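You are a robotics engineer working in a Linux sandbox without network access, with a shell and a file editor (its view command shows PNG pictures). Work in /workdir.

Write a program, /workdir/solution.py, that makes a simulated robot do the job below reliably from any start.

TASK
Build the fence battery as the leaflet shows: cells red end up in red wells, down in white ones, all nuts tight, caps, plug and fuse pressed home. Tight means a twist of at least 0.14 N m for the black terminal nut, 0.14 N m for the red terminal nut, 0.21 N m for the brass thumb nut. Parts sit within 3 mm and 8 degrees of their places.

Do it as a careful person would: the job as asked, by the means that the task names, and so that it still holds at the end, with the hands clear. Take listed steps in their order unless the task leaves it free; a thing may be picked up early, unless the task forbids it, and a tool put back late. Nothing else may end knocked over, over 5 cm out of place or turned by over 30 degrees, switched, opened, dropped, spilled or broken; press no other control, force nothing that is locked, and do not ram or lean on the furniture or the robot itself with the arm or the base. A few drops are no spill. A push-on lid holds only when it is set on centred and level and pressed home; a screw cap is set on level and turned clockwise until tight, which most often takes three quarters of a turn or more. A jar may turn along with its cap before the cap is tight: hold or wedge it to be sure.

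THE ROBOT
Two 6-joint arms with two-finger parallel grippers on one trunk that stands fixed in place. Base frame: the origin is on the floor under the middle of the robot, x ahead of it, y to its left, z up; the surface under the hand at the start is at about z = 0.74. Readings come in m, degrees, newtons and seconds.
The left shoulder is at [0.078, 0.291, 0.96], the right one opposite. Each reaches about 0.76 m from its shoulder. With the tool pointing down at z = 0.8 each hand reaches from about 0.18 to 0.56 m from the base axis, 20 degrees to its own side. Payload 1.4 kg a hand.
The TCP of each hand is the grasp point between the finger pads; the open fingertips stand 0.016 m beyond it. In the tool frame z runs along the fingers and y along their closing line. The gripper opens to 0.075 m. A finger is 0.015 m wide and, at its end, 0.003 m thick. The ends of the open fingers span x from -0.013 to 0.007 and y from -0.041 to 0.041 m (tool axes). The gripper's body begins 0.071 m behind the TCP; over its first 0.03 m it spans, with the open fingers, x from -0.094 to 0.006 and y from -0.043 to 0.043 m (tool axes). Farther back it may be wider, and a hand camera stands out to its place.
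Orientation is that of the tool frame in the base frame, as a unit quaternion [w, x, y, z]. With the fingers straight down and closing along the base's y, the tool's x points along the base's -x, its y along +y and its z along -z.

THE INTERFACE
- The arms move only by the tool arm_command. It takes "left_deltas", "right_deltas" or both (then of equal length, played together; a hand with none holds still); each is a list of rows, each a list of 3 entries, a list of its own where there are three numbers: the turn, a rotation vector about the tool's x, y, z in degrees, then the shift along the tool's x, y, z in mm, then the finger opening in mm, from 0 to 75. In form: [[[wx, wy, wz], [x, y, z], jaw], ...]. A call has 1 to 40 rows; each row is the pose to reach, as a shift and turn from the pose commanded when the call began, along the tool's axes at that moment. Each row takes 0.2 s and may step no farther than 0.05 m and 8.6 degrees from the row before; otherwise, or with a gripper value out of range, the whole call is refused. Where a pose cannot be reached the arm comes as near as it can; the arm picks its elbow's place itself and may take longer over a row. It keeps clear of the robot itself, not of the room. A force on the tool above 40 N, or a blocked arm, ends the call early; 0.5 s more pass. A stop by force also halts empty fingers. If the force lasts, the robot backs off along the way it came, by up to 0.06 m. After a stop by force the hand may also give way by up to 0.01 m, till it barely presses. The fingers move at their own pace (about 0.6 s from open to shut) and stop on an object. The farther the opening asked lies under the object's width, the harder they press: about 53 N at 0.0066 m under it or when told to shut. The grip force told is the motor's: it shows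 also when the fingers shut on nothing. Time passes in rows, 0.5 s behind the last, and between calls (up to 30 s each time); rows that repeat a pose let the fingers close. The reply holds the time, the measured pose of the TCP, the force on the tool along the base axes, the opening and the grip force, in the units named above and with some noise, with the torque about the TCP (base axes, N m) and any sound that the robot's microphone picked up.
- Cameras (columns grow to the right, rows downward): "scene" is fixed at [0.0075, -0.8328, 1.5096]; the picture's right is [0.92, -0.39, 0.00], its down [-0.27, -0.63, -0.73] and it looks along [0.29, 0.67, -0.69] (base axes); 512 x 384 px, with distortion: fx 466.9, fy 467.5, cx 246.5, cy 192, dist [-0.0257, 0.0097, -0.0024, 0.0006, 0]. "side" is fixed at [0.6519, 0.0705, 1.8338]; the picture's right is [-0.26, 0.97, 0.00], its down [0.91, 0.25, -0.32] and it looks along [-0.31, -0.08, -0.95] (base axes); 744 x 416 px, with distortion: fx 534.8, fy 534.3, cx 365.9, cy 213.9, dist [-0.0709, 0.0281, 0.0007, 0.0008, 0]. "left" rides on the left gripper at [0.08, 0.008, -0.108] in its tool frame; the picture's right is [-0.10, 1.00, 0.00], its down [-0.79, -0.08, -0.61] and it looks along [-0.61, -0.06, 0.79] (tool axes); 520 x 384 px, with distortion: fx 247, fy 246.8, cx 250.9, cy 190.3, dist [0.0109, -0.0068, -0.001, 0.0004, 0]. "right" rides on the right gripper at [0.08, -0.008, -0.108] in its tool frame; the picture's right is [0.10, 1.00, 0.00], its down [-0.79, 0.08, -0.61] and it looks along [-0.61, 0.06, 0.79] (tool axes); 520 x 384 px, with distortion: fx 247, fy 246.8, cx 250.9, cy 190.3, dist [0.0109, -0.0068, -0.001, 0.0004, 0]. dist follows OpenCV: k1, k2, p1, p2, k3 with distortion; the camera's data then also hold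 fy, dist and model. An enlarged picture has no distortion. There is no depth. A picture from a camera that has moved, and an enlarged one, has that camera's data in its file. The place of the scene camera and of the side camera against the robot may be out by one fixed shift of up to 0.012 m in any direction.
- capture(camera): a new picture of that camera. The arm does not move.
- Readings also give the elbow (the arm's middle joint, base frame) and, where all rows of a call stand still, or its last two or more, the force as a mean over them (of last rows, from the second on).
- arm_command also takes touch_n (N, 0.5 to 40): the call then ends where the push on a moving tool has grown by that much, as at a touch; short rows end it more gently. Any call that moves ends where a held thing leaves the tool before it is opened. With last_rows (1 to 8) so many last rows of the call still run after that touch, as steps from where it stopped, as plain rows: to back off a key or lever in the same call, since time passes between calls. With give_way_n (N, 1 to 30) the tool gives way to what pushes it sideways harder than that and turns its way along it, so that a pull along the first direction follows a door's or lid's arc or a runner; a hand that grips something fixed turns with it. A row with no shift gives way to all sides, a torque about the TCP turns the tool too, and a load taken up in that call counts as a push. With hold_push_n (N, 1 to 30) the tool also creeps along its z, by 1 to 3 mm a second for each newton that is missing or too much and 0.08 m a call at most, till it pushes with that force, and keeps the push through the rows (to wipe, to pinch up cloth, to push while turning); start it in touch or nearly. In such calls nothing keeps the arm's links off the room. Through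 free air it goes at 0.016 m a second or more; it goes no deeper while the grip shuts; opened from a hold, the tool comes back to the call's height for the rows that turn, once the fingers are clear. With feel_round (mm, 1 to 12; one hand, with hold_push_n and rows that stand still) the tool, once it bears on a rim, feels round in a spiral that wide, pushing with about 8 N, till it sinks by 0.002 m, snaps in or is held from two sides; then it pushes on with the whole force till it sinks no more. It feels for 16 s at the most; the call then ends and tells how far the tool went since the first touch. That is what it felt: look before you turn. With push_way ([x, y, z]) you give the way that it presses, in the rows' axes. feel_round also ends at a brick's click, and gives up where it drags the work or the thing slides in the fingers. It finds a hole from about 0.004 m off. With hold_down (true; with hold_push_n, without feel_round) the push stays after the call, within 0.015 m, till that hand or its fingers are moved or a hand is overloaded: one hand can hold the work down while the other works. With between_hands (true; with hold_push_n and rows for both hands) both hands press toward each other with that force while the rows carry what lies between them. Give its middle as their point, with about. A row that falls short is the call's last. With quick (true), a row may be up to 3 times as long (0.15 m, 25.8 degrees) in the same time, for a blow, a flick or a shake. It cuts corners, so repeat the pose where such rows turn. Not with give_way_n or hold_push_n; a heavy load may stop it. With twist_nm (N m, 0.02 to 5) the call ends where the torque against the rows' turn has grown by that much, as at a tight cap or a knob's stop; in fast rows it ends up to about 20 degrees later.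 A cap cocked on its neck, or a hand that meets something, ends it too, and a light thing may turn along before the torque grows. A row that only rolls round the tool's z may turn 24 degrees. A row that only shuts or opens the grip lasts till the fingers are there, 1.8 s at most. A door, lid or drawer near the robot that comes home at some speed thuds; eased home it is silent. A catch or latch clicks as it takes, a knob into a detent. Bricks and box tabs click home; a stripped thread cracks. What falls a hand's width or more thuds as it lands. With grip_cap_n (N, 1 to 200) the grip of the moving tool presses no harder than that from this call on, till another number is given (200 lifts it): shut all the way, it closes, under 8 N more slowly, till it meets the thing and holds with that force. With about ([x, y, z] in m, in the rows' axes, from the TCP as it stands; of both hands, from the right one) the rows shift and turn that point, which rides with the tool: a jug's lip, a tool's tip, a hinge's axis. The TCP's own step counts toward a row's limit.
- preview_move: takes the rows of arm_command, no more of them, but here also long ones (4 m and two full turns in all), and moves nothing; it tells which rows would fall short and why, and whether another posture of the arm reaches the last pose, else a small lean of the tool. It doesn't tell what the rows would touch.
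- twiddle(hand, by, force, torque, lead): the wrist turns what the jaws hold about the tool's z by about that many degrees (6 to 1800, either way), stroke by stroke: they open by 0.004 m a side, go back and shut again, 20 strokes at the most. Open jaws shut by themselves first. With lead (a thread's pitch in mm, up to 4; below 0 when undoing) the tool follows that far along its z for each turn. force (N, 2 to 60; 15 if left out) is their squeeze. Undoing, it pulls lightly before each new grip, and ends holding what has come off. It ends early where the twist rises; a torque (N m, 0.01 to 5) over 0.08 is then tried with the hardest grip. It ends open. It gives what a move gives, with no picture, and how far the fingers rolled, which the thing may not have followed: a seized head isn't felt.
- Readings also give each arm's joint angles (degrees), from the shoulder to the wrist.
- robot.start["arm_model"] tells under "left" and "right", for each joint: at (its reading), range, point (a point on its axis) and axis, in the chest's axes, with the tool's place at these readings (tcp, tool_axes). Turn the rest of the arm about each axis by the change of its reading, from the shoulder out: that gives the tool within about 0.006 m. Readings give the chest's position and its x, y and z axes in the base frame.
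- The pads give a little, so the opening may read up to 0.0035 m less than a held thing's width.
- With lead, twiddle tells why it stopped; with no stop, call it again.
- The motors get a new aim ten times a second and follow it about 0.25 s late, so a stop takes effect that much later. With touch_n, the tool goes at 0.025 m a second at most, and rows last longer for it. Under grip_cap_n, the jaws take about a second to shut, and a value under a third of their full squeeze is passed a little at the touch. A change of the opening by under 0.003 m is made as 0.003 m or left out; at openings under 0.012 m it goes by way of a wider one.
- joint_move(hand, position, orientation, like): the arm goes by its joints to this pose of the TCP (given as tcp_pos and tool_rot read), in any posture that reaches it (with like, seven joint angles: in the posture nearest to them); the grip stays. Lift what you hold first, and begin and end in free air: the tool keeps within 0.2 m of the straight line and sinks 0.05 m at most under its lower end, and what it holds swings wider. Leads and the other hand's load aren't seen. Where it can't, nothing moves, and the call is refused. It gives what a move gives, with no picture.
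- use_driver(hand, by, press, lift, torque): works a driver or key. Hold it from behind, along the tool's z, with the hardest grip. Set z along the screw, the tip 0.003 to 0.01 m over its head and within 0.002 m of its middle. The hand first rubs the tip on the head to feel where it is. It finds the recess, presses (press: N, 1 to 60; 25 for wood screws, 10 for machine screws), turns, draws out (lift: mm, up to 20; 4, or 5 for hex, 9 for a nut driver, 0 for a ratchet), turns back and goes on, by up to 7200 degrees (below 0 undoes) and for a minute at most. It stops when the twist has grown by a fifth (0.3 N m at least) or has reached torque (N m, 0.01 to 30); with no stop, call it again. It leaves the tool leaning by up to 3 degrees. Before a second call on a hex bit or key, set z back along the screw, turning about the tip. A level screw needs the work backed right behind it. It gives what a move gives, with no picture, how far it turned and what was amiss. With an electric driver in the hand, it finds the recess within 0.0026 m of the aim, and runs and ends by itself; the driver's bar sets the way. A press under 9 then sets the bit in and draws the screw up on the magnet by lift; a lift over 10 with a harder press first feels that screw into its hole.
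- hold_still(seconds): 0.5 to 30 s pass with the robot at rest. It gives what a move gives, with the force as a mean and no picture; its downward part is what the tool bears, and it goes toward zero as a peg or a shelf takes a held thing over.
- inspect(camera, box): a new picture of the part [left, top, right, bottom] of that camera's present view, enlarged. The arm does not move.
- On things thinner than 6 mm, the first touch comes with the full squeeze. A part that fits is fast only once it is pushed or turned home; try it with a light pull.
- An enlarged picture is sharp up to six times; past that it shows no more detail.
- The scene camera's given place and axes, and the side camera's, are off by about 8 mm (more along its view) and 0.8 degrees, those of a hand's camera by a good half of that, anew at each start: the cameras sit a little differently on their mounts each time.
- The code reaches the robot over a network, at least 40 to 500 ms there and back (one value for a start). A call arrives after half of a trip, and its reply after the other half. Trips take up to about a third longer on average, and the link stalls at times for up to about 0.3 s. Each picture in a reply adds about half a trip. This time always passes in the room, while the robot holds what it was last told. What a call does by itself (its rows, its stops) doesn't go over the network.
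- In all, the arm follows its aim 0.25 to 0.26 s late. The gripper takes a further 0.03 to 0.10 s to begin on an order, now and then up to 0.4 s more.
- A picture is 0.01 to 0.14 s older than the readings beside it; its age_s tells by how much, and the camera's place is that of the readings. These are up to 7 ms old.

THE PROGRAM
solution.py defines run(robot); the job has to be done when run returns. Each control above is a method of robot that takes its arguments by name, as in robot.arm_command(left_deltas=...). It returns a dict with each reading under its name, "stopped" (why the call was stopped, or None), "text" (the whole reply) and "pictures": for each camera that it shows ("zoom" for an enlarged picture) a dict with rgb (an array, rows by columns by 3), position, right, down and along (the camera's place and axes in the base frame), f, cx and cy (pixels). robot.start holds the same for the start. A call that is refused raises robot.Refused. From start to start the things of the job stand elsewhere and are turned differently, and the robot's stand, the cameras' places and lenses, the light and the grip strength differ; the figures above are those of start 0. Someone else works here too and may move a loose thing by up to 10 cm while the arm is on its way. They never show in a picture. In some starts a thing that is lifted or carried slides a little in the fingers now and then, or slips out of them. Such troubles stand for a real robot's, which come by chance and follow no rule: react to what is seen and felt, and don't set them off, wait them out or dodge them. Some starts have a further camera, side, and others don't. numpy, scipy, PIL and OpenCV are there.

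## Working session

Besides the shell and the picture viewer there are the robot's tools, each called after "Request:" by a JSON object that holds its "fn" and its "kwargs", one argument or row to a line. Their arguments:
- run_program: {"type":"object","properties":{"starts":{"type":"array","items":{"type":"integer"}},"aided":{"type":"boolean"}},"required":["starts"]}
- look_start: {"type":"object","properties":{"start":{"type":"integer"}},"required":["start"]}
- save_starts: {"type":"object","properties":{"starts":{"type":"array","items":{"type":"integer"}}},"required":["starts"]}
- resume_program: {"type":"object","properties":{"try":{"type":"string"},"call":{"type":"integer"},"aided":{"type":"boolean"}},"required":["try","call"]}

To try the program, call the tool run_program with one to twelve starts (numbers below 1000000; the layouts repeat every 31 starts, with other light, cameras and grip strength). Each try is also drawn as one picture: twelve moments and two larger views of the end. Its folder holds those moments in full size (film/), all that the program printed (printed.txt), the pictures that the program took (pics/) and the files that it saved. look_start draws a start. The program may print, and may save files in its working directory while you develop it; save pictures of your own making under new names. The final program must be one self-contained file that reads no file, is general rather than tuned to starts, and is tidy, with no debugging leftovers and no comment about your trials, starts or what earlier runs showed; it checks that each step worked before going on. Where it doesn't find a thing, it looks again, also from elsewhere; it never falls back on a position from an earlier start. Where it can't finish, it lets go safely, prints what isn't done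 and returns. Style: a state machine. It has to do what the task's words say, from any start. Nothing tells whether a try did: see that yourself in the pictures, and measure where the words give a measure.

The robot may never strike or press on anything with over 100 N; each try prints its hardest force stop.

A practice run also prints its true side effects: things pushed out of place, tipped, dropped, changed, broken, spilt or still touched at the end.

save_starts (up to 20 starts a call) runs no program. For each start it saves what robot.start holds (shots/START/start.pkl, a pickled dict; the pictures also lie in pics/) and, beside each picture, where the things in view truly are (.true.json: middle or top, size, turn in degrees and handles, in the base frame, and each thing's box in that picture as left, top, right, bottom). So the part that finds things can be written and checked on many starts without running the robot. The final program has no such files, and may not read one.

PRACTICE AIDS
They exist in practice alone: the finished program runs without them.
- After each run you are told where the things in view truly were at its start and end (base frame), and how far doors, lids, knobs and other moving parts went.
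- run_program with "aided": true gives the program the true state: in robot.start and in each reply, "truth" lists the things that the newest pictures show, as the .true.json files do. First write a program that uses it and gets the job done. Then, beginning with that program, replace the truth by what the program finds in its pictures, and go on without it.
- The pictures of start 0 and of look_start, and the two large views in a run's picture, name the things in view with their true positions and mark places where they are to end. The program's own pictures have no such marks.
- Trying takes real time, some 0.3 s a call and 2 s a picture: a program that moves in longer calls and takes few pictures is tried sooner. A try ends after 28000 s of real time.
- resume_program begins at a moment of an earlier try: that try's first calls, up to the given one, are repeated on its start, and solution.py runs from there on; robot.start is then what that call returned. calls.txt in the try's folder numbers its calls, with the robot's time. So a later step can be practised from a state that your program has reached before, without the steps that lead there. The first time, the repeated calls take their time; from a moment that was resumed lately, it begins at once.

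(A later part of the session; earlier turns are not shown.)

```bash
cd /workdir && cat src/e_find.py src/g_bench.py
```

```text
# ---------------------------------------------------------------- finding things

def blobs(mask, least):
    """The pixel coordinates of each patch in a mask, the largest first."""
    count, labels, stats, _ = cv2.connectedComponentsWithStats(mask.astype(np.uint8))
    order = sorted(range(1, count), key=lambda k: -stats[k, cv2.CC_STAT_AREA])
    return [np.argwhere(labels == k)[:, ::-1].astype(float) for k in order if stats[k, cv2.CC_STAT_AREA] >= least]


def spot_holder(view):
    """The holder as this view shows it, found by its yellow rail with no guess; None if it isn't there."""
    r, g, b = view.smooth.transpose(2, 0, 1)
    yellow = cv2.morphologyEx(((b < .5 * g) & (g > .66 * r) & (g < 1.1 * r) & (r > 60)).astype(np.uint8),
                              cv2.MORPH_CLOSE, np.ones((7, 7), np.uint8))
    found = []
    for patch in blobs(yellow, 300)[:3]:
        points = view.ground(patch, TABLE_Z + .035)
        corners = cv2.boxPoints(cv2.minAreaRect(points[:, :2].astype(np.float32)))
        long_side = max(corners[1] - corners[0], corners[2] - corners[1], key=norm)
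        yaw = wrap(np.arctan2(long_side[1], long_side[0]) - np.pi / 2, np.pi)
        guess = level([*corners.mean(0), TABLE_Z], yaw) @ frame([.068, 0, 0])
        guess = search([view], guess, HOLDER, [TABLE], [.04, .04, 0, 9 * DEG], 4 * MM, 7 * MM)[0]
        found.append(Fit([view], guess, HOLDER, [], [.03] * 3 + [.08] * 3, .02))
        if found[-1].score > .68:
            break
    best = max(found, key=lambda f: f.score, default=None)
    return best if best and best.score > .6 and best.count > 300 else None


class Sighting:
    """A part of some kind as one view shows it near a guess."""

    def __init__(self, view, kind, guess, others, reach=5 * MM):
        shape, upright = kind.shape, lean_of(guess) < 45 * DEG
        turns, spin = .14 if kind.sides or not upright else 0, .06 if kind.sides else 1e-5
        trials = [(guess, .05 if upright else .1)]
        if upright:
            uneven = np.ptp(heights(others, apply(guess, kind.skin * (1 if kind.sides else .7))).clip(0)) > 2 * MM
            trials = [(level(guess[:3, 3], yaw_of(guess)), .006)] + trials * bool(uneven)
        fits = [Fit([view], search([view], pose, shape, others, [reach, reach, 4 * MM, turns], 1.1 * MM + reach / 20)[0], shape, others,
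                    [.002] * 3 + [lean, lean, spin], 2 * MM, 1.5 * MM) for pose, lean in trials]
        fit = plainest(*fits)
        faces = Faces(view, fit.pose, shape, others)
        self.pose, self.middle = fit.pose, apply(fit.pose, shape.middle)
        self.score = fit.score * faces.likeness(fit.pose[None])[0] * min(1, faces.shown / .5)


def agreed(sightings):
    """The best sighting of each place, the best first, with a higher score where other views agree."""
    groups = []
    for seen in sorted(sightings, key=lambda s: -s.score):
        group = next((g for g in groups if norm(g[0].middle - seen.middle) < .016), None)
        groups.append([seen]) if group is None else group.append(seen)
    best = [copy(g[0]) for g in groups]
    for seen, group in zip(best, groups):
        seen.score += .2 * sum(s.score for s in group[1:3])
    return sorted(best, key=lambda s: -s.score)


def on_tray(trays, points):
    return np.any([(np.abs(apply(inv(pose), points)[..., :2]) < shape.solids[0].size).all(-1) for pose, shape in trays], 0)


def candidates(view, kind, rests, trays, most):
    """The poses at which the view looks most like a part of this kind, resting in one of the given ways."""
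    size, middle = np.array(view.rgb.shape[1::-1]), kind.height / 2
    stride = max(3, 2.5 * MM * view.f / norm(view.ground(size / 2, TRAY_Z)[0] - view.pose[:3, 3]))
    grid = np.stack(np.meshgrid(*(np.arange(stride, n, stride) for n in size)), -1).reshape(-1, 2)
    found = []
    for backdrop, z in ((WOOD, TRAY_Z), (TABLE, TABLE_Z)):
        spots, centre = (view.ground(uv, z + middle) - middle * UP for uv in (grid, size / 2))
        spots = spots[on_tray(trays, spots) == (backdrop is WOOD)]
        for rest in rests if len(spots) else ():
            poses, sample = moved(rest, spots), moved(rest, centre[0])
            likeness = Faces(view, sample, kind.shape, []).likeness(poses, 5)
            like = np.flatnonzero(likeness > .45)
            edges = Edges(view, sample, kind.shape, [backdrop], kind.shape.radius / 7) if len(like) else ()
            if len(edges):
                score = edges.scores(poses[like], .7 * stride) / len(edges) * likeness[like]
                found += [(score[k], poses[like[k]]) for k in np.argsort(-score)[:60] if score[k] > .2]
    chosen = []
    for _, pose in sorted(found, key=lambda f: -f[0]):
        if len(chosen) < most and all(norm(apply(pose, kind.shape.middle) - apply(p, kind.shape.middle)) > .02 for p in chosen):
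            chosen.append(pose)
    return chosen

# ---------------------------------------------------------------- the bench

class Bench:
    """What is known of the table, and the arms that work on it."""

    def __init__(self, robot):
        self.left, self.right = Arm(robot, 'left'), Arm(robot, 'right')
        self.holder, self.leaflet, self.trays, self.parts, self.mirages = None, [], [], [], []
        self.holder_lost = False

    def scene(self, *but):
        """All that is known to stand on the table, as (pose, shape)."""
        fixed = [] if self.holder is None else [(self.holder, HOLDER)]
        return [TABLE] + fixed + self.leaflet + self.trays + [(p.pose, p.kind.shape) for p in self.parts if p not in but and p.pose is not None]

    def relief(self, arm, *but):
        return Relief(self.scene(*but) + [(arm.calibration.base(), STAND)])

    # -- moving about

    def travel(self, arm, goal, jaw=None, rest=2):
        """Go to a pose in free air, over whatever stands in the way."""
        jaw = arm.jaw if jaw is None else jaw
        relief, start = self.relief(arm), arm.tool_at(arm.goal)
        skin = hand_points(arm.opening if arm.load else max(jaw, arm.opening))
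        if arm.load:
            skin = np.vstack([skin, apply(arm.load.in_hand, arm.load.kind.skin)])
        routes = []
        for height in min(start[2, 3], goal[2, 3]) + np.array([0, .02, .04, .06, .085, .11, .14, .17, .2]):
            over = [raised(pose, max(0, height - pose[2, 3])) for pose in (start, goal)]
            up, down = arm.line(start, over[0], .025), arm.line(over[1], goal, .025)
            across = arm.steps(up[-1], [arm.solve(over[1])[0]])
            poses = arm.tool_at(np.array(arm.steps(up[-1], across, .008, 2 * DEG)))
            ends = np.minimum(*(norm(gap(poses, pose) * [1, 1, 1, .1, .1, .1], axis=1) for pose in (start, goal)))
            points = apply(raised(poses, -np.minimum(ends * .6, .028)), skin)
            short = (np.minimum(ends * .4, .012) - 2 * MM - relief.room(points)).max()
            routes.append((max(short, 0), len(routes), [up, across, down]))
            if short <= 0:
                break
        path, last = [], arm.goal
        for leg in min(routes)[2]:
            if np.abs(leg[-1] - last).max() > 1e-3:
                path, last = path + path[-1:] + leg, leg[-1]
        if not arm.follow(path or [last], jaw, rest):
            raise Trouble(f'the {arm.side} arm was stopped on its way')

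    def park(self, arm):
        spot = frame([.22, arm.sign * .44, .97], pointing(arm.sign * 25 * DEG, 10 * DEG))
        if norm(apply(arm.calibration.base(), spot[:3, 3]) - arm.tool()[:3, 3]) > .03:
            self.travel(arm, arm.calibration.base() @ spot, rest=0)

    def check_fingers(self, arm):
        for y, tilt in ((.14, 5), (.05, 15), (.22, 0)):
            self.travel(arm, frame([.3, arm.sign * y - .08, .96], pointing(0, tilt * DEG)))
            if arm.find_fingers():
                return
        raise Trouble(f'the {arm.side} fingers did not show clearly in their camera')

    def other(self, arm):
        return self.left if arm is self.right else self.right

    def take_turn(self, arm):
        """Have the other arm make room."""
        self.park(self.other(arm))

    # -- looking

    def in_sight(self, arm, tools, points):
        """For each tool pose, whether all the points show above the fingers."""
        uv = arm.pixels(tools @ arm.mount, points)
        tips = arm.pixels(arm.mount, np.array([[.007, 0, .02]]))[0]
        return ((uv > 2) & (uv < [CAMERA_SIZE[0] - 2, tips[1]])).all((-1, -2))

    def vantage(self, arm, points, far=.24, heading=0., slant=20 * DEG, lowest=.9):
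        """A tool pose from which the camera sees the points: best that far off, along that heading and slant."""
        target, relief = points.mean(0), self.relief(arm)
        grid = np.meshgrid(np.arange(-90, 91, 30) * DEG, np.arange(0, 51, 10) * DEG, np.array([10, 18, 26]) * DEG, far * np.array([1, 1.2, 1.45, 1.8]))
        turned, tilt, off, distance = (g.ravel() for g in grid)
        tilt = tilt - 10 * DEG
        rot = pointing(arm.bearing(target) + turned, tilt)
        sight = np.c_[-np.sin(off), 0 * off, np.cos(off)] * distance[:, None] + arm.mount[:3, 3]
        tools = frame(target - (rot @ sight[..., None])[..., 0], rot)
        cost = (np.abs(turned - heading) + 2 * np.abs(tilt + off - slant) + 1.5 * (distance / far - 1)
                + 5 * ~self.in_sight(arm, tools, points) + 50 * (arm.solve(tools)[1] < 2 * DEG) + 50 * (tools[:, 2, 3] < lowest))
        skin = hand_points(75)
        for k in np.argsort(cost):
            if cost[k] < 50 and relief.room(apply(raised(tools[k], -.015), skin)) > .01:
                return tools[k]
        return None

    def learn_from(self, arm, view, fit):
        """Tell the arm's calibration where this fit of the holder puts its camera."""
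        pose = self.holder @ inv(fit.pose) @ view.pose
        lever = np.eye(6)
        lever[:3, 3:] = -skew(pose[:3, 3] - self.holder[:3, 3])
        lever = lever @ np.kron(np.eye(2), self.holder[:3, :3])
        arm.calibration.learn(view.q, view.way, pose, lever @ inv(fit.info + np.eye(6)) @ lever.T)

    def find_holder(self):
        arm = self.right
        for pos, yaw, tilt in (((.32, -.12, .98), 0, 18), ((.28, -.2, .97), 0, 3), ((.42, -.08, .98), 0, 25),
                               ((.32, -.02, .97), 0, 12), ((.34, -.3, .98), 0, 20)):
            self.travel(arm, frame(pos, pointing(yaw * DEG, tilt * DEG)))
            view = arm.look()
            fit = spot_holder(view)
            if fit:
                tcp = frame(arm.tool()[:3, 3])
                upright = tcp @ frame(rot=turn(np.cross(fit.pose[:3, 2], UP))) @ inv(tcp) @ fit.pose
                self.holder = level([*upright[:2, 3], TABLE_Z], yaw_of(upright))
                self.learn_from(arm, view, fit)
                return
        raise Trouble('the cell holder was not found')

    def gaze(self, arm, target, heading, tilt, roll, far):
        """A tool pose from which the camera sees the target clear of the fingers; None if there is none."""
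        rot = pointing(arm.bearing(target) + heading * DEG, tilt * DEG) @ about(0, roll * DEG)
        pos = target - rot @ (unit(np.array([-.33, 0, .94])) * far + arm.mount[:3, 3])
        pos[2] = max(pos[2], .925)
        return frame(pos, rot) if arm.solve(frame(pos, rot))[1] > 0 and pos[0] > .22 else None

    def calibrate(self, arm):
        """Learn the arm's errors from views of the holder; returns these views."""
        target, views = apply(self.holder, [-.01, 0, .03]), []
        for heading, tilt, roll, far in ((0, 20, 0, .33), (35, 30, -6, .3), (60, 8, 6, .27), (20, 0, -6, .26), (0, 36, 6, .28),
                                         (-25, 5, 6, .3), (-60, 10, -6, .27), (-40, 30, 0, .3), (0, 12, 0, .23)):
            goals = (self.gaze(arm, target, heading, tilt + more, roll, far + more * .002) for more in range(0, 40, 6))
            goal = next((g for g in goals if g is not None), None)
            if goal is None:
                continue
            self.travel(arm, goal)
            view = arm.look(apply(self.holder, HOLDER.corners * 1.15) if arm.calibration.seen else None)
            fit = Fit([view], self.holder, HOLDER, [], [.01] * 3 + [.03] * 3, .013) if arm.calibration.seen else None
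            if not fit or fit.score < .62:
                fit = spot_holder(view)
            if fit:
                self.learn_from(arm, view, fit)
                view.pose = self.holder @ inv(fit.pose) @ view.pose
                views.append(view)
        if len(arm.calibration.seen) < 4:
            raise Trouble(f'the {arm.side} camera saw too little of the holder')
        return views

    def see_holder(self, arm, near):
        """The holder's pose as this arm sees it round a point; what is known of its place follows suit."""
        corners = apply(self.holder, HOLDER.corners)
        view, others = arm.look(corners[norm((corners - near)[:, :2], axis=1) < .1], 3), self.scene()[2:]
        spread = [.002] * 3 + [.004, .004, .01]
        fit = Fit([view], self.holder, HOLDER, others, spread, 4 * MM, 2 * MM)
        if fit.score < .5:
            guess = search([view], self.holder, HOLDER, others, [.016, .016, 0, 6 * DEG], 2 * MM, 5 * MM)[0]
            fit = plainest(fit, Fit([view], guess, HOLDER, others, spread, 4 * MM, 2 * MM))
        if fit.score < .3:
            self.holder_lost = True
            raise Trouble('the cell holder is not where it was seen')
        local = apply(inv(fit.pose), near)
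        self.shift_holder(level([*near[:2], TABLE_Z], yaw_of(fit.pose)) @ frame([*-local[:2], 0]))
        return fit.pose

    def shift_holder(self, pose):
        for part in self.parts:
            if part.fitted:
                part.pose = pose @ inv(self.holder) @ part.pose
        self.holder = pose

    def find_leaflet(self, views):
        """Where the leaflet stands behind the holder; if it does not show, the room there is kept free."""
        pose, score = search(views, self.holder @ frame([.24, 0, 0]), LEAFLET, self.scene(), [.1, .08, 0, 16 * DEG], 6 * MM, 8 * MM)
        self.leaflet = [(pose if score > .3 else self.holder @ frame([.17, 0, 0]), LEAFLET)]

    def find_tray(self, arm):
        """Find the tray on this arm's side of the holder; returns close views of it and of the table round it."""
        shape, guess, views = LEFT_TRAY if arm is self.left else RIGHT_TRAY, self.holder @ frame([.03, arm.sign * .3, 0]), []
        for heading in np.array([0, 45, -45]) * DEG:
            if self.go_to_see(arm, apply(guess, circle(.16, 4)), .38, heading, lowest=.98):
                views.append(arm.look())
                pose, score = search(views, guess, shape, self.scene(), [.11, .07, 0, 14 * DEG], 6 * MM, 10 * MM)
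                if score > .35:
                    tiles = self.survey(arm, self.patches(pose))
                    pose = search(tiles, pose, shape, self.scene(), [.012, .012, 0, 2 * DEG], 2 * MM, 10 * MM)[0]
                    fit = Fit(tiles, pose, shape, self.scene(), [.004, .004, 1e-5, 1e-5, 1e-5, .02], 8 * MM, 5 * MM)
                    self.trays.append((fit.pose, shape))
                    return tiles
        raise Trouble(f'the {arm.side} tray was not found')

    def go_to_see(self, arm, points, *how, **more):
        pose = self.vantage(arm, points, *how, **more)
        if pose is not None:
            self.travel(arm, pose)
        return pose is not None

    @staticmethod
    def patches(tray):
        """Spots that cover a tray and the table round it."""
        return apply(tray, [(x, y * (-1) ** i, .015) for i, x in enumerate((.16, .04, -.08, -.2)) for y in (-.14, 0, .14)])

    def survey(self, arm, spots, heading=0.):
        """Pictures of the patches of table round these spots."""
        views = []
        for spot in spots:
            patch = spot + circle(.11, 8)
            eye = (arm.tool() @ arm.mount)[:3, 3]
            if not views or not self.in_sight(arm, arm.tool(), patch) or unit(eye - spot)[2] < .78:
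                self.go_to_see(arm, patch, .33, heading, lowest=.93)
            views.append(arm.look(patch))
        return views

    # -- parts

    def locate(self, views, kinds):
        """Find in these views the parts of these kinds whose places are not known."""
        for kind in kinds:
            missing = [p for p in self.parts if p.kind is kind and p.pose is None and p.in_hand is None]
            sightings = []
            for rests in (kind.standing, kind.fallen) if missing else ():
                sightings += [Sighting(view, kind, pose, self.scene()) for view in views
                              for pose in candidates(view, kind, rests, self.trays, len(missing) + 1) if self.may_lie(view, kind, pose)]
                best = [s for s in agreed(sightings) if not any(k is kind and norm(s.middle - at) < .012 for k, at in self.mirages)]
                if len(best) >= len(missing) and best[len(missing) - 1].score > .55:
                    break
            for part, seen in zip(missing, best if missing else ()):
                part.pose = seen.pose if seen.score > .25 else None

    def may_lie(self, view, kind, pose):
        """Whether this is a free place on a tray or on the table."""
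        middle = apply(pose, kind.shape.middle)
        ring = view.pixels(middle * [1, 1, 0] + TABLE_Z * UP + circle(kind.shape.radius + .012, 24))
        green = LOOKS['table'](*view.sample(view.smooth, ring[None])[0].T).mean()
        taken = any(norm(apply(p.pose, p.kind.shape.middle) - middle) < .016 for p in self.parts if p.pose is not None)
        return not taken and heights(self.scene(*self.parts), middle[None])[0] < TRAY_Z + .015 and (on_tray(self.trays, middle) or green > .25)

    def lose(self, part):
        part.last_seen, part.pose = part.pose[:3, 3], None

    def look_for(self, part):
        """Search for a lost part: round the place where it was last, then everywhere, from changing sides."""
        near = self.trays[part.kind not in (GUARD, PLATE, THUMB_NUT, CAP)][0][:3, 3] if part.last_seen is None else part.last_seen
        first = self.left if apply(inv(self.holder), near)[1] > 0 else self.right
        close = near * [1, 1, 0] + TRAY_Z * UP + np.vstack([[0, 0, 0], circle(.11, 6)])
        middle = apply(self.holder, [(x, y, .01) for x, y in ((-.14, -.07), (-.14, .07), (.15, .07), (.15, -.07))])
        rounds = [(first, close, 0)]
        for heading in np.array([0, 60, -60]) * DEG:
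            for arm in first, self.other(first):
                tray = next(pose for pose, shape in self.trays if (shape is LEFT_TRAY) == (arm is self.left))
                rounds.append((arm, np.vstack([self.patches(tray), middle]), heading))
        for arm, spots, heading in rounds:
            self.take_turn(arm)
            self.locate(self.survey(arm, spots, heading), [part.kind])
            if part.pose is not None:
                return
        raise Trouble(f'a {part.kind.name} was not found')

    def free_spots(self, part):
        """Places on the trays at which a part can be set down."""
        grid = [(x, y, .009) for x in np.arange(-.135, .14, .03) for y in np.arange(-.105, .11, .03)]
        spots = np.vstack([apply(pose, grid) for pose, _ in self.trays])
        reach = max(.022, part.kind.shape.radius * .7)
        ground = spots[:, None] + 2 * MM * UP + np.vstack([circle(reach * k, 16) for k in (.1, .55, 1)])
        return spots[Relief(self.scene(part)).room(ground) >= .008]
```

```bash
cd /workdir && cat src/h_plan.py src/j_job.py
```

```text
# ---------------------------------------------------------------- choosing grips

HEADINGS = np.arange(36) * 10 * DEG
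TILTS = np.arange(0, 46, 5) * DEG


def grip_pose(heading, tilt, height):
    """The tool's pose in the frame of a part when the pads meet its axis at that height."""
    rot = pointing(heading, tilt)
    return frame(np.multiply.outer(height, UP) - rot @ [2 * MM, 0, .012], rot)


def grips_for(kind, pose):
    """The ways to hold a part that rests at this pose, the width held and what speaks against each.

    The grips in one row differ only by a turn about the part's axis."""
    if lean_of(pose) > 45 * DEG:
        tilt, side = (g.reshape(-1, 1) for g in np.meshgrid(np.arange(-40, 46, 5) * DEG, [1, -1]))
        grips = grip_pose((1 - side) * np.pi / 2, tilt + side * np.pi / 2, kind.waist + 0 * tilt)
        return grips, np.ravel(kind.widths)[0] + 0 * tilt, .5 * np.abs(tilt)
    hold, tilt, heading = (g.reshape(-1, len(HEADINGS)) for g in np.meshgrid(kind.holds, TILTS, HEADINGS, indexing='ij'))
    grips = grip_pose(heading, tilt, hold + .004 * np.cos(tilt) + .005 * np.sin(tilt))
    quarter = np.arange(len(HEADINGS)) % 18
    widths = kind.widths if np.isscalar(kind.widths) else np.select([quarter == 0, quarter == 9], kind.widths, 0)
    return grips, widths + 0 * tilt, 70 * np.abs(hold - kind.holds[0]) + .9 * np.abs(tilt - 10 * DEG) ** 1.5 + 6 * np.maximum(0, tilt - 25 * DEG)


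def pose_costs(arm, relief, tools, widths, gaps, lift):
    """What speaks against each tool pose (infinite: impossible), and the opening that suits it best."""
    spare = np.minimum(arm.solve(tools)[1], arm.solve(raised(tools, lift))[1])
    cost, jaw, widths = np.full(spare.shape, np.inf), np.zeros(spare.shape), widths + np.zeros(spare.shape)
    penalty = [[-MM, 0, 1.5 * MM, 3 * MM, 5 * MM, 8 * MM, 12 * MM], [1e3, 7, 3, 1.3, .5, .15, 0]]
    for width in np.unique(widths[(widths > 0) & (spare > 0)]):
        able = (spare > 0) & (widths == width)
        shut = relief.room(apply(tools[able], hand_points(width)))
        options = np.array([np.interp(np.minimum(shut, relief.room(apply(tools[able], hand_points(min(75, width + 2 * g))))), *penalty)
                            + np.interp(g, [3, 5, 7, 10], [2, .7, .25, 0]) for g in gaps])
        cost[able] = np.where(options.min(0) < 100, options.min(0), np.inf) + 1.5 * np.maximum(0, 1 - spare[able] / (20 * DEG)) ** 2
        jaw[able] = np.minimum(75, width + 2 * np.array(gaps)[options.argmin(0)])
    aside = wrap(np.arctan2(-tools[..., 0, 1], tools[..., 1, 1]) - arm.bearing(tools[..., :3, 3]))
    return cost + .15 * aside ** 2, jaw


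class Pickup:
    """The best ways for an arm to pick up a part that rests at a pose."""

    def __init__(self, arm, relief, kind, pose):
        grips, widths, extra = grips_for(kind, pose)
        cost, jaw = pose_costs(arm, relief, pose @ grips, widths, (5, 7, 10), .025)
        cost += extra
        if not kind.sides:
            cost[cost > cost.min(1, keepdims=True)] = np.inf
        best = np.unravel_index(np.argsort(cost, None)[:min(150, np.isfinite(cost).sum())], cost.shape)
        self.arm, self.relief, self.kind = arm, relief, kind
        self.grips, self.widths, self.costs, self.jaws = grips[best], widths[best], cost[best], jaw[best]


class Move:
    """The best way to bring a part from a pickup to one of several poses, each with its extra cost."""

    def __init__(self, pickup, targets, lift, extra=0.):
        self.arm, self.cost = pickup.arm, np.inf
        if not len(pickup.grips):
            return
        cost, jaw = pose_costs(self.arm, pickup.relief, targets @ pickup.grips[:, None], pickup.widths[:, None], (3, 5, 7), lift)
        total = cost + extra + pickup.costs[:, None]
        i, k = np.unravel_index(total.argmin(), total.shape)
        self.cost, self.target, self.release_to = total[i, k], targets[k], jaw[i, k]
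        self.grip, self.width, self.open_to = pickup.grips[i], pickup.widths[i], pickup.jaws[i]


class Turning:
    """The best way for an arm to turn a nut down to its seat: a grip, and the angle it can sweep clockwise from there."""

    def __init__(self, arm, relief, kind, seat):
        grips, _, extra = grips_for(kind, seat)
        cost = pose_costs(arm, relief, seat @ grips, kind.widths, (7,), .025)[0] + .5 * extra
        worst = np.maximum.accumulate([np.roll(cost, k, 1) for k in range(20)])[3:]
        total = worst + 6 / HEADINGS[3:20, None, None]
        n, *best = np.unravel_index(total.argmin(), total.shape)
        self.arm, self.cost, self.sweep, self.target = arm, total.min(), HEADINGS[3 + n], seat
        self.grip, self.width, self.open_to = grips[tuple(best)], kind.widths, kind.widths + 14


def ways_round(kind, pose):
    """The poses in which a part takes the same place."""
    return pose @ level([0, 0, 0], np.arange(kind.sides) * 2 * np.pi / kind.sides if kind.sides else HEADINGS)


def cheapest(moves):
    return min(moves, key=lambda move: move.cost)


def plan_fitting(bench, part, step):
    """The next move that brings a part to its seat: straight there, or to a free spot for the other arm."""
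    kind, seat = part.kind, bench.holder @ step.seat
    reliefs = {arm: bench.relief(arm, part) for arm in (bench.left, bench.right)}
    pickups = [Pickup(arm, relief, kind, part.pose) for arm, relief in reliefs.items()]

    def to_seat(pickup):
        move = Move(pickup, ways_round(kind, seat), step.mouths[0] + .025)
        move.final = True
        return move

    moves = [to_seat(pickup) for pickup in pickups]
    fallen = lean_of(part.pose) > 45 * DEG
    if fallen and kind is not FUSE:
        moves = []
    if moves and cheapest(moves).cost < 3.5:
        return cheapest(moves)
    spots = bench.free_spots(part)
    bases = np.array([apply(arm.calibration.base(), arm.chain.points[0]) for arm in reliefs])
    reaches = norm(spots[:, None, :2] - bases[:, :2], axis=2)
    for pickup, own in zip(pickups, reaches.T):
        if not len(pickup.grips):
            continue
        order = np.abs(own - .36) + .3 * norm(spots - part.pose[:3, 3], axis=1) if fallen else reaches.max(1)
        for spot in spread_out(spots[np.argsort(order)], 3):
            if fallen:
                move = Move(pickup, *righted(kind, spot, pickup.arm))
            else:
                move = Move(pickup, level(spot, HEADINGS[::3] if kind.sides else HEADINGS), .02, 1.5)
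                if np.isfinite(move.cost):
                    other = bench.other(pickup.arm)
                    move.cost += to_seat(Pickup(other, reliefs[other], kind, move.target)).cost
            move.final = False
            moves.append(move)
    if not moves or cheapest(moves).cost == np.inf:
        raise Trouble(f'no arm can take the {kind.name} where it lies')
    return cheapest(moves)


def plan_turning(bench, part, step):
    best = cheapest([Turning(arm, bench.relief(arm, part), part.kind, bench.holder @ step.seat) for arm in (bench.left, bench.right)])
    if best.cost == np.inf:
        raise Trouble(f'no arm can turn the {part.kind.name}')
    return best


def righted(kind, spot, arm):
    """Where a fallen part may go: on its foot, if need be leaning a little, or else to lie more handily."""
    most = np.arctan2(kind.shape.solids[0].size.min(), kind.height / 2) * .55
    poses, extra = [], []
    for lean in np.array([-1, -.5, 0, .5, 1]) * min(most, 20 * DEG) if kind is not FUSE else ():
        poses += list(level(spot + UP * kind.shape.solids[0].size.max() * abs(np.sin(lean)), HEADINGS[::2]) @ frame(rot=about(1, lean)))
        extra += [1.5 * abs(lean) / most] * len(HEADINGS[::2])
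    for side in (90, -90):
        poses.append(level(spot, arm.bearing(spot) + side * DEG) @ kind.fallen[0])
        extra.append(9.)
    return np.array(poses), .02, np.array(extra)


def spread_out(spots, count):
    chosen = []
    for spot in spots:
        if len(chosen) < count and all(norm(spot - other) > .04 for other in chosen):
            chosen.append(spot)
    return chosen


# ---------------------------------------------------------------- the job

class Job:
    """The state machine: each state is a method that returns the next state."""

    PATIENCE = 8

    def __init__(self, robot):
        self.bench, self.todo, self.troubles = Bench(robot), list(STEPS), 0
        self.bench.parts = [Part(step.kind) for step in STEPS]
        self.refused, self.carry, self.part, self.state = robot.Refused, None, None, self.prepare

    def run(self):
        while self.state:
            try:
                self.state = self.state()
            except (Trouble, self.refused) as trouble:
                print('Trouble:', trouble)
                self.troubles += 1
                self.state = self.recover

    def prepare(self):
        bench = self.bench
        for arm in bench.left, bench.right:
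            arm.anchor()
            bench.take_turn(arm)
            bench.check_fingers(arm)
            arm.set_jaw(75, 1)
        bench.find_holder()
        return self.survey

    def survey(self):
        bench = self.bench
        for arm, kinds in ((bench.right, (GUARD, PLATE, THUMB_NUT, CAP)),
                           (bench.left, (CELL_UP, CELL_DOWN, RED_NUT, BLACK_NUT, PLUG, FUSE))):
            bench.take_turn(arm)
            views = bench.calibrate(arm)
            if not bench.leaflet:
                bench.find_leaflet(views)
            tiles = bench.find_tray(arm)
            bench.locate(tiles + views, kinds)
        return self.choose

    def choose(self):
        if not self.todo:
            return self.finish
        step = self.todo[0]
        seat = (self.bench.holder @ step.seat)[:3, 3]
        if self.part is None:
            loose = [p for p in self.bench.parts if p.kind is step.kind and not p.fitted]
            self.part = min(loose, key=lambda p: np.inf if p.pose is None else norm(p.pose[:3, 3] - seat))
        return self.search if self.part.pose is None else self.approach

    def search(self):
        self.bench.look_for(self.part)
        return self.approach

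    def approach(self):
        self.carry = Carry(self.bench, self.part, plan_fitting(self.bench, self.part, self.todo[0]))
        return self.grasp if self.carry.approach() else self.approach

    def grasp(self):
        self.carry.grasp()
        return self.insert if self.carry.move.final else self.set_down

    def set_down(self):
        self.carry.set_down()
        self.carry.let_go(self.carry.move.release_to)
        self.carry.withdraw()
        return self.approach

    def insert(self):
        carry, step = self.carry, self.todo[0]
        carry.bring(step.mouths[0] + .022)
        carry.aim()
        carry.enter(step.mouths[0])
        return self.seat

    def seat(self):
        carry, step = self.carry, self.todo[0]
        for attempt in range(5):
            carry.slide(attempt * 1.5 * DEG)
            if step.twist or step.push or carry.aim()[2] < 2.5 * MM:
                return self.press if step.push else self.release
        raise Trouble(f'the {step.kind.name} did not go home')

    def press(self):
        self.carry.aim()
        self.carry.press(self.todo[0].push)
        self.carry.aim()
        return self.release

    def release(self):
        self.carry.let_go(self.carry.move.release_to)
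        self.carry.withdraw()
        return self.screw if self.todo[0].twist else self.check

    def screw(self):
        self.carry = Screwing(self.bench, self.part, self.todo[0])
        self.carry.approach()
        self.carry.straddle()
        return self.run_down

    def run_down(self):
        self.carry.line_up()
        if self.carry.stalled():
            raise Trouble(f'the {self.part.kind.name} does not go down its thread')
        return self.tighten if self.carry.stroke() else self.run_down

    def tighten(self):
        self.carry.line_up()
        if not self.carry.tighten():
            return self.run_down
        self.carry.withdraw()
        return self.check

    def check(self):
        self.carry.resting()
        self.part.pose, self.part.fitted = self.bench.holder @ self.carry.seat, True
        self.todo.pop(0)
        self.part, self.carry, self.troubles = None, None, 0
        return self.choose

    def recover(self):
        return None

    def finish(self):
        for arm in self.bench.left, self.bench.right:
            self.bench.park(arm)
        return None


def run(robot):
    Job(robot).run()
```

```bash
cd /workdir && cat src/i_work.py; cat dev/rec.py; cat solution.py; cat dev/ed.py; cat dev/show.py
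```

```text
# ---------------------------------------------------------------- handling one part

class Step:
    """One step of the leaflet: a kind of part and its seat on the holder, in mm.

    mouths: the heights at which its foot has to find a way in; push: the force that takes it home;
    twist: the torque that makes it tight."""

    def __init__(self, kind, at, z, mouths, push=0., twist=0.):
        self.kind, self.seat, self.mouths = kind, frame(np.r_[at, z] * MM), (np.array(mouths) - z) * MM
        self.push, self.twist = push, twist


STEPS = [*(Step(CELL_UP, at, 15, [34]) for at, colour in WELLS if colour == 'red'),
         *(Step(CELL_DOWN, at, 15, [34]) for at, colour in WELLS if colour == 'white'),
         *(Step(PLATE, at, 85, [131]) for at in POSTS),
         *(Step(THUMB_NUT, at, 101, [131], twist=.21) for at in POSTS),
         Step(GUARD, (26, 0), 115, [131]),
         *(Step(CAP, at, 119, [131], push=28) for at in POSTS),
         Step(RED_NUT, TERMINALS['red'], 54, [68], twist=.14), Step(BLACK_NUT, TERMINALS['black'], 54, [68], twist=.14),
         Step(FUSE, FUSE_SLOT, 51, [63], push=28), Step(PLUG, SOCKET, 49.8, [62.2], push=28)]


class Carry:
    """One part on its way, in one hand."""

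    def __init__(self, bench, part, move):
        self.bench, self.part, self.kind, self.move, self.arm = bench, part, part.kind, move, move.arm
        self.target, self.seat = move.target, inv(bench.holder) @ move.target

    # -- picking up

    def reach_over(self, pose):
        """How far the fingertips come below the top of the part when they hold it at this pose."""
        return apply(pose, self.kind.shape.corners)[:, 2].max() - apply(pose @ self.move.grip, FINGERTIP)[2]

    def sight(self, reach):
        """Look at the resting part again; returns how far it lies from where it was thought to be."""
        part = self.part
        view = self.arm.look(self.kind.shape.around(part.pose, reach + 3 * MM))
        seen = Sighting(view, self.kind, part.pose, self.bench.scene(part), reach)
        if seen.score < .2:
            self.bench.lose(part)
            raise Trouble(f'the {self.kind.name} is not where it was seen')
        change, part.pose = gap(part.pose, seen.pose), seen.pose
        return norm(change * [1, 1, .5, .04, .04, .04])

    def approach(self):
        """Bring the open hand over the part; True if it lies as the move was planned for."""
        pose = self.part.pose
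        self.bench.take_turn(self.arm)
        self.bench.travel(self.arm, raised(pose @ self.move.grip, self.reach_over(pose) + .018), self.move.open_to)
        return self.sight(10 * MM) < 7 * MM

    def glide(self, goal, step=4 * MM, push=0.):
        self.arm.shake(self.arm.line(self.arm.tool_at(self.arm.goal), goal, step), push=push)

    def straddle(self):
        """Lower the open fingers round the part."""
        arm, part, grip = self.arm, self.part, self.move.grip
        arm.settle(raised(part.pose @ grip, self.reach_over(part.pose) + 6 * MM), 1.2 * MM, 2)
        self.glide(part.pose @ grip)
        self.sight(5 * MM)
        if norm(gap(part.pose @ grip, arm.tool())[:3] * [1, .7, .7]) > 2 * MM:
            arm.settle(part.pose @ grip, 1.2 * MM, 2)

    def grasp(self):
        self.straddle()
        self.shut()
        self.glide(raised(self.arm.tool(), .03), 6 * MM)
        self.measure()

    def shut(self, force=200):
        """Close the fingers on the part, which squares it up between the pads."""
        arm, part, planned = self.arm, self.part, inv(self.move.grip)
        arm.set_jaw(0, grip_cap_n=force)
        if not arm.gripping(self.move.width):
            raise Trouble(f'the fingers did not close on the {self.kind.name} as they should')
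        part.in_hand = moved(planned, gap(planned, inv(arm.tool()) @ part.pose) * [1, 0, 1, 0, 1, 0])
        part.pose, arm.load = None, part

    def held(self):
        """The pose of the part in the hand."""
        if not self.arm.gripping(self.move.width):
            raise Trouble(f'the {self.kind.name} left the fingers')
        return self.arm.tool() @ self.part.in_hand

    def measure(self):
        """See how the part sits in the hand, where it can slide and swing between the pads."""
        shape, others = self.kind.shape, self.bench.scene()
        view = self.arm.look(shape.around(self.held(), 8 * MM))
        view.riders = view.riders[:1]
        near, closing = view.tool @ self.part.in_hand, view.tool[:3, 1]
        far = search([view], near, shape, others, [.011, .011, 0, .2], 1.2 * MM, 2 * MM, view.tool[:3, [2, 0, 1]])[0]
        spread = [2 * MM, MM, 2 * MM, .012, .03, .04 if self.kind.sides else 1e-5]
        axes = np.c_[np.cross(closing, near[:3, 2]), closing, near[:3, 2]]
        fit = plainest(*(Fit([view], guess, shape, others, spread, 2 * MM, 1.2 * MM, axes) for guess in (near, far)))
        if fit.score > .3:
            self.part.in_hand = inv(view.tool) @ fit.pose

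    # -- putting down

    def tool_for(self, pose):
        return pose @ inv(self.part.in_hand)

    def bring(self, height):
        """Carry the part to this height over its target."""
        self.bench.travel(self.arm, self.tool_for(raised(self.target, height)))
        self.held()

    def set_down(self):
        self.bring(.03)
        self.measure()
        self.arm.settle(self.tool_for(raised(self.target, .016)), 2 * MM, 2)
        self.glide(self.tool_for(raised(self.target, -2 * MM)), 3 * MM, 1.)
        if gap(self.target, self.held())[2] > 4 * MM:
            raise Trouble(f'something is in the way of setting the {self.kind.name} down')

    def let_go(self, jaw):
        arm, part = self.arm, self.part
        part.pose, part.in_hand, arm.load = arm.tool() @ part.in_hand, None, None
        arm.follow([arm.q])
        arm.set_jaw(jaw)

    def withdraw(self):
        self.glide(raised(self.arm.tool(), self.reach_over(self.part.pose) + .012), 6 * MM)

    # -- fitting

    def see_seat(self):
        self.target = self.bench.see_holder(self.arm, self.target[:3, 3]) @ self.seat

    def aim(self):
        """Measure the seat and the held part; returns how far the part lies from its seat."""
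        self.held()
        self.see_seat()
        self.measure()
        return gap(self.target, self.held())

    def enter(self, height):
        """Feel the part into a mouth at this height over its seat."""
        arm = self.arm
        for offset in np.vstack([np.zeros((2, 3)), circle(2.2 * MM, 5), circle(4 * MM, 7)]) + height * UP:
            arm.settle(self.tool_for(moved(self.target, offset + 9 * MM * UP)), 3 * MM, 2, point=self.part.in_hand[:3, 3])
            self.aim()
            mouth = moved(self.target, offset)
            arm.trim(mouth)
            arm.land(mouth)
            arm.shake([arm.solve(self.tool_for(raised(mouth, -3 * MM)))[0]] * 4, push=np.array([.5, 1, 1.5, 1.5]))
            miss = self.aim()
            if miss[2] < height - 2.5 * MM and norm(miss[:2]) < 4 * MM:
                return
        raise Trouble(f'the {self.kind.name} did not go into its place')

    def swing(self, tool, angles):
        """Motor angles that turn the tool from this pose about the axis of the seat."""
        axis = frame(self.target[:3, 3])
        return list(self.arm.solve(axis @ level([0, 0, 0], angles) @ inv(axis) @ tool)[0])

    def slide(self, wiggle=0.):
        """Let the part slide down as far as it goes, turning it to and fro by that angle."""
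        seated = self.tool_for(self.target)
        turns = np.repeat([0, .5, 1, .5, 0, -.5, -1, -.5, 0] if wiggle else [0], 2) * wiggle
        self.arm.shake(self.arm.line(self.arm.tool(), seated, 3 * MM) + self.swing(seated, turns), push=2.5)

    def press(self, force):
        arm = self.arm
        arm.goal = arm.solve(self.tool_for(self.target))[0]
        arm.send([arm.rest_aim(arm.goal, f) for f in np.interp(range(16), [0, 8, 12, 15], [3, force, force, 2])])

    def resting(self):
        """Measure the seat and the part that rests on it; returns how far the part lies from its seat."""
        self.see_seat()
        self.sight(4 * MM)
        return gap(self.target, self.part.pose)


class Screwing(Carry):
    """A nut on its stud, turned stroke by stroke."""

    GRIP = 210
    FRICTION = .12

    def __init__(self, bench, part, step):
        super().__init__(bench, part, plan_turning(bench, part, step))
        self.twist, self.squeeze, self.heights, self.drift = step.twist, self.GRIP * step.twist, [], np.zeros(3)
        part.pose = raised(self.target, gap(self.target, part.pose)[2])

    def line_up(self):
        """With the open fingers round the nut, get ready for a stroke; notes the nut's height over its seat."""
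        self.heights.append(self.resting()[2])
        self.part.pose = raised(self.target, self.heights[-1])
        miss = gap(self.part.pose @ self.move.grip, self.arm.tool())[:3]
        self.drift = np.clip(self.drift + .5 * miss, -3 * MM, 3 * MM)
        if norm(miss) > 3 * MM:
            self.arm.settle(self.part.pose @ self.move.grip, 2.5 * MM, 2)

    def turn(self, sweep, pace, **options):
        """Grip the nut and turn it clockwise; returns the angle, and the torque that it bears at the end."""
        arm = self.arm
        self.shut(self.squeeze)
        start = arm.tool()
        arm.follow(self.swing(start, -np.linspace(0, sweep, 1 + round(sweep / pace))[1:]), push=2., quick=True, **options)
        twist = np.inf if arm.reply['stopped'] else arm.reply[arm.side + '_ft_torque'][2] - self.FRICTION
        return (yaw_of(start) - yaw_of(arm.tool()) + .5) % (2 * np.pi) - .5, twist

    def go_back(self, angle, nut):
        self.part.pose, self.part.in_hand, self.arm.load = nut, None, None
        path = self.swing(nut @ self.move.grip, np.linspace(-angle, 0, 2 + int(abs(angle) / (12 * DEG))))
        path[-1] = self.arm.solve(moved(nut @ self.move.grip, -self.drift))[0]
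        self.arm.shake(path[:1] * 3 + path, self.move.open_to)

    def stroke(self):
        """One sweep and back; True if the nut has begun to bear."""
        nut = self.part.pose
        angle, twist = self.turn(self.move.sweep, (12 if self.heights[-1] > 2 * MM else 7) * DEG, twist_nm=1.3 * self.twist)
        self.go_back(angle, nut)
        return twist > self.twist

    def tighten(self):
        """A short sweep, in which the pads slip before the thread can strip; True if the nut bore more than it must."""
        nut = self.part.pose
        angle, twist = self.turn(28 * DEG, 2 * DEG)
        self.let_go(self.move.open_to)
        self.go_back(angle, nut)
        return 1.25 * self.twist < twist < np.inf

    def stalled(self):
        return len(self.heights) > 8 and self.heights[-1] > self.heights[-9] - .7 * MM
"""dev wrapper: logs views, fits and calls"""
import sys,pickle,time,os,glob,traceback; sys.path[:0]=['/workdir','/workdir/dev']
import core; from core import *
np.set_printoptions(precision=1,suppress=True,linewidth=200)
LOG=open('log.txt','w'); VIEWS=[]; CALLS=[]; FITS=[]; G={'t':0,'b':None}
def log(*a): print(*a,file=LOG,flush=True)
def v6(x): return np.r_[x[:3]*1000,x[3:]/DEG]
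START=int(os.getcwd().split('start')[-1].split('_')[0]) if 'start' in os.getcwd() else 0
def wrapm(cls,name):
    def deco(g):
        f=getattr(cls,name); setattr(cls,name,lambda s,*a,**k:g(f,s,*a,**k))
    return deco
@wrapm(Arm,'look')
def _(f,s,*a,**k):
    v=f(s,*a,**k); v.n=len(VIEWS); v.side=s.side; v.opening=s.opening; v.tag=sys._getframe(2).f_code.co_name; v.drawn=[]; v.rid=v.riders
    for w in VIEWS[-60:-59]: w.smooth=w.tones=None
    VIEWS.append(v); return v
@wrapm(Arm,'send')
def _(f,s,aims,jaw=None,**k):
    ok=f(s,aims,jaw,**k); r=s.reply; G['t']=r['time']
    CALLS.append(dict(side=s.side,n=len(aims),aim=np.array(aims[-1]),goal=s.goal,sag=s.droop,q=s.q,F=s.force,T=np.array(r[s.side+'_ft_torque']),t=r['time'],ok=ok,tool=s.tool(),opening=s.opening))
    return ok
@wrapm(Bench,'learn_from')
def _(f,s,arm,view,fit):
    T=view.tool; f(s,arm,view,fit); log('  learn',view.n,arm.side,'score %.2f n %d'%(fit.score,fit.count),v6(gap(T,s.holder@inv(fit.pose)@T)))
@wrapm(Fit,'__init__')
def _(f,s,views,guess,shape,others,*a,**k):
    f(s,views,guess,shape,others,*a,**k); G['fit']=s; FITS.append(s.score)
    if len(views)==1 and hasattr(views[0],'drawn'): views[0].drawn.append((s.pose,NAMES.get(id(shape),shape),s.score))
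@wrapm(Sighting,'__init__')
def _(f,s,view,kind,guess,*a,**k):
    f(s,view,kind,guess,*a,**k); s.fit=G['fit'].score
    if getattr(view,'tag','') not in('survey','calibrate','find_tray'): log('  sight',view.n,'%.2f (fit %.2f)'%(s.score,s.fit),v6(gap(guess,s.pose)))
@wrapm(Arm,'find_fingers')
def _(f,s):
    ok=f(s); log('  fingers',s.side,'%.2f'%G['fit'].score,v6(gap(s.given_mount,s.mount))); return ok
@wrapm(Bench,'see_holder')
def _(f,s,arm,near,*a):
    old=s.holder; loc=apply(inv(old),near); n0=len(FITS)
    try: m=f(s,arm,near,*a); log('  holder',VIEWS[-1].n,' '.join('%.2f'%x for x in FITS[n0:]),'n%d'%G['fit'].count,v6(gap(old@frame(loc),m@frame(loc)))); return m
    except Trouble: log('  holder',VIEWS[-1].n,'LOST',FITS[n0:]); raise
@wrapm(Bench,'locate')
def _(f,s,views,kinds):
    t=time.process_time(); f(s,views,kinds)
    for p in s.parts:
        if p.kind in kinds and not p.fitted: log('  part',p.kind.name,None if p.pose is None else ((inv(s.holder)@p.pose)[:3,3]*1000,'lean %.0f'%(lean_of(p.pose)/DEG)))
    log('  locate cpu %.1f'%(time.process_time()-t))
@wrapm(Carry,'__init__')
def _(f,s,b,part,m):
    f(s,b,part,m); take=part.pose@m.grip; put=m.target@m.grip; H=lambda T:np.arctan2(-T[0,1],T[1,1])/DEG
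    log('  plan',part.kind.name,m.arm.side,'turn' if hasattr(m,'sweep') else 'final' if m.final else 'via','cost %.1f tilt %.0f open %d rel %d head %.0f>%.0f sweep %.0f hold %.1f'%(m.cost,np.arccos(-take[2,2])/DEG,m.open_to,getattr(m,'release_to',0),H(take),H(put),getattr(m,'sweep',0)/DEG,apply(m.grip,FINGERTIP)[2]*1000))
@wrapm(Carry,'measure')
def _(f,s):
    old=s.part.in_hand; r=f(s); log('  inhand',VIEWS[-1].n,'%.2f %.2f n%d'%(*FITS[-2:],G['fit'].count),v6(gap(old,s.part.in_hand)),'y %.1f'%(s.part.in_hand[1,3]*1000),'open %.1f'%s.arm.opening); return r
@wrapm(Carry,'aim')
def _(f,s):
    r=f(s); log('  AIM',v6(r),'F',s.arm.force); return r
@wrapm(Carry,'resting')
def _(f,s):
    r=f(s); log('  RESTING',v6(r)); return r
@wrapm(Screwing,'turn')
def _(f,s,*a,**k):
    r=f(s,*a,**k); log('  TURN h %.1f ang %.0f tw %.2f'%(s.heights[-1]*1000,r[0]/DEG,r[1]),v6(gap(s.target,s.arm.tool()@s.part.in_hand))[:5],'F',s.arm.force,'open %.1f'%s.arm.opening,'drift',s.drift*1000); return r
@wrapm(Carry,'press')
def _(f,s,force):
    n=len(CALLS); f(s,force); log('  PRESS',[(c['F'],c['ok']) for c in CALLS[n:]])
@wrapm(Arm,'settle')
def _(f,s,goal,*a,**k):
    e=v6(gap(goal,s.tool())); n=len(CALLS); r=f(s,goal,*a,**k)
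    if sys._getframe(2).f_code.co_name=='line_up': log('  settle',e[:3],'> %.1f'%(r*1000),len(CALLS)-n)
    return r
@wrapm(Carry,'glide')
def _(f,s,goal,*a,**k):
    f(s,goal,*a,**k); log('  glide',v6(gap(goal,s.arm.tool())),'F',s.arm.force)
@wrapm(Carry,'shut')
def _(f,s,*a,**k):
    t=s.arm.tool()
    try: f(s,*a,**k)
    finally: log('  shut %.1f %.0fN'%(s.arm.opening,s.arm.reply[s.arm.side+'_gripper_force']),v6(gap(t,s.arm.tool())))
KINDS={k.name:k for k in vars(core).values() if isinstance(k,Kind)}
NAMES={id(k.shape):n for n,k in KINDS.items()}; NAMES.update({id(v):n for n,v in vars(core).items() if isinstance(v,Shape)})
def dump(b,name='data.pkl',**extra):
    vs=[copy(v) for v in VIEWS]
    for v in vs: v.smooth=v.tones=None; v.rgb=cv2.imencode('.png',v.rgb)[1]; v.riders=v.rid=None
    pickle.dump(dict(views=vs,holder=b.holder,calls=CALLS,cal={a.side:a.calibration for a in(b.left,b.right)},**extra),open(name,'wb'))
class Counted:
    def __init__(s,robot,n=0): s.r=robot; s.n=n; s.start=robot.start; s.Refused=robot.Refused
    def __getattr__(s,k):
        f=getattr(s.r,k)
        def g(**kw):
            s.n+=1; r=f(**kw)
            if k not in('inspect','capture'):
                extra=[l for l in r['text'].split('\n') if not l.startswith(('left','right','time','chest','stops so far'))]
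                if extra or r['stopped']: log('    !',s.n,r['time'],extra)
            return r
        return g
class P(pickle.Pickler):
    def persistent_id(s,o):
        if isinstance(o,Kind): return ('k',o.name)
        if isinstance(o,Shape) and id(o) in NAMES: return ('s',NAMES[id(o)])
        if isinstance(o,Step): return ('t',[i for i,x in enumerate(STEPS) if x is o][0])
        if isinstance(o,Counted): return ('r',0)
def save(job):
    b=job.bench; r=b.left.robot; st,ref=job.state,job.refused; job.state=st.__name__; job.refused=None
    for a in(b.left,b.right): a.reply={k:v for k,v in a.reply.items() if k!='pictures'}
    P(open('ck_%d.pkl'%r.n,'wb')).dump(job); job.state,job.refused=st,ref
def shape_of(n): return KINDS[n].shape if n in KINDS else getattr(core,n)
def restore(robot,run,n):
    r=Counted(robot,n)
    class U(pickle.Unpickler):
        def persistent_load(s,p): return {'k':KINDS.get,'s':shape_of,'t':lambda i:STEPS[i],'r':lambda i:r}[p[0]](p[1])
    job=U(open(glob.glob(f'/workdir/runs/{run}*')[0]+'/ck_%d.pkl'%n,'rb')).load(); job.refused=robot.Refused; job.state=getattr(job,job.state,None); return job
def drive(job,until=None):
    """Job.run with logs and checkpoints"""
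    try:
        while job.state:
            log('==',job.state.__name__,job.todo[0].kind.name if job.todo else '','call',job.bench.left.robot.n,'t %.0f cpu %.0f'%(G['t'],time.process_time())); save(job)
            if until and until(job): break
            try: job.state=job.state()
            except (Trouble,job.refused) as e:
                log('TROUBLE',e); print('Trouble',e); job.troubles+=1; job.state=job.recover
    except Exception: log(traceback.format_exc()); print('CRASH',traceback.format_exc()[-300:])
    finally: dump(job.bench)
import sys; sys.path[:0]=['/workdir/dev']
from rec import *
def run(robot):
    job=restore.__call__(robot,'029_start5',532); job.state=job.screw; job.carry.withdraw()
    drive(job)
def sub(f,a,b):
    f='/workdir/'+f; s=open(f).read(); assert s.count(a)==1,(f,a,s.count(a)); open(f,'w').write(s.replace(a,b))
def between(f,a,z,b):
    """replace from the start of a up to (not including) z"""
    f='/workdir/'+f; s=open(f).read(); assert s.count(a)==1,(f,a,s.count(a)); i=s.index(a); j=s.index(z,i+1) if z else len(s); open(f,'w').write(s[:i]+b+s[j:])
"""show.py RUN idx cols scale [plain] : views of data.pkl with the fitted outlines"""
import sys,glob,pickle; sys.path[:0]=['/workdir/dev','/workdir']
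import core; from meas import *
KINDS={k.name:k for k in vars(core).values() if isinstance(k,Kind)}
def shape_of(n): return n if not isinstance(n,str) else KINDS[n].shape if n in KINDS else getattr(core,n)
def views_of(run):
    d=pickle.load(open(glob.glob(f'/workdir/runs/{run}*')[0]+'/data.pkl','rb'))
    def get(i):
        v=copy([w for w in d['views'] if w.n==i][0]); v.rgb=cv2.imdecode(v.rgb,1); v.riders=[(inv(d['cal'][v.side].mount),gripper_shadow(v.opening))]; return wake(v)
    return d,get
if __name__=='__main__':
    d,get=views_of(sys.argv[1]); ims=[]
    for i in eval('np.r_['+sys.argv[2]+']'):
        v=get(i); im=v.rgb[...,::-1].copy()
        if len(sys.argv)<6:
            for pose,shape,sc in v.drawn: im=overlay(v,pose,shape_of(shape),[],im=im,step=2*MM)
        cv2.putText(im,'%d %s'%(i,v.tag),(3,18),0,.6,(0,255,255),2); ims.append(im)
    mont(ims,int(sys.argv[3]),'/workdir/v/a.png',float(sys.argv[4]))
```

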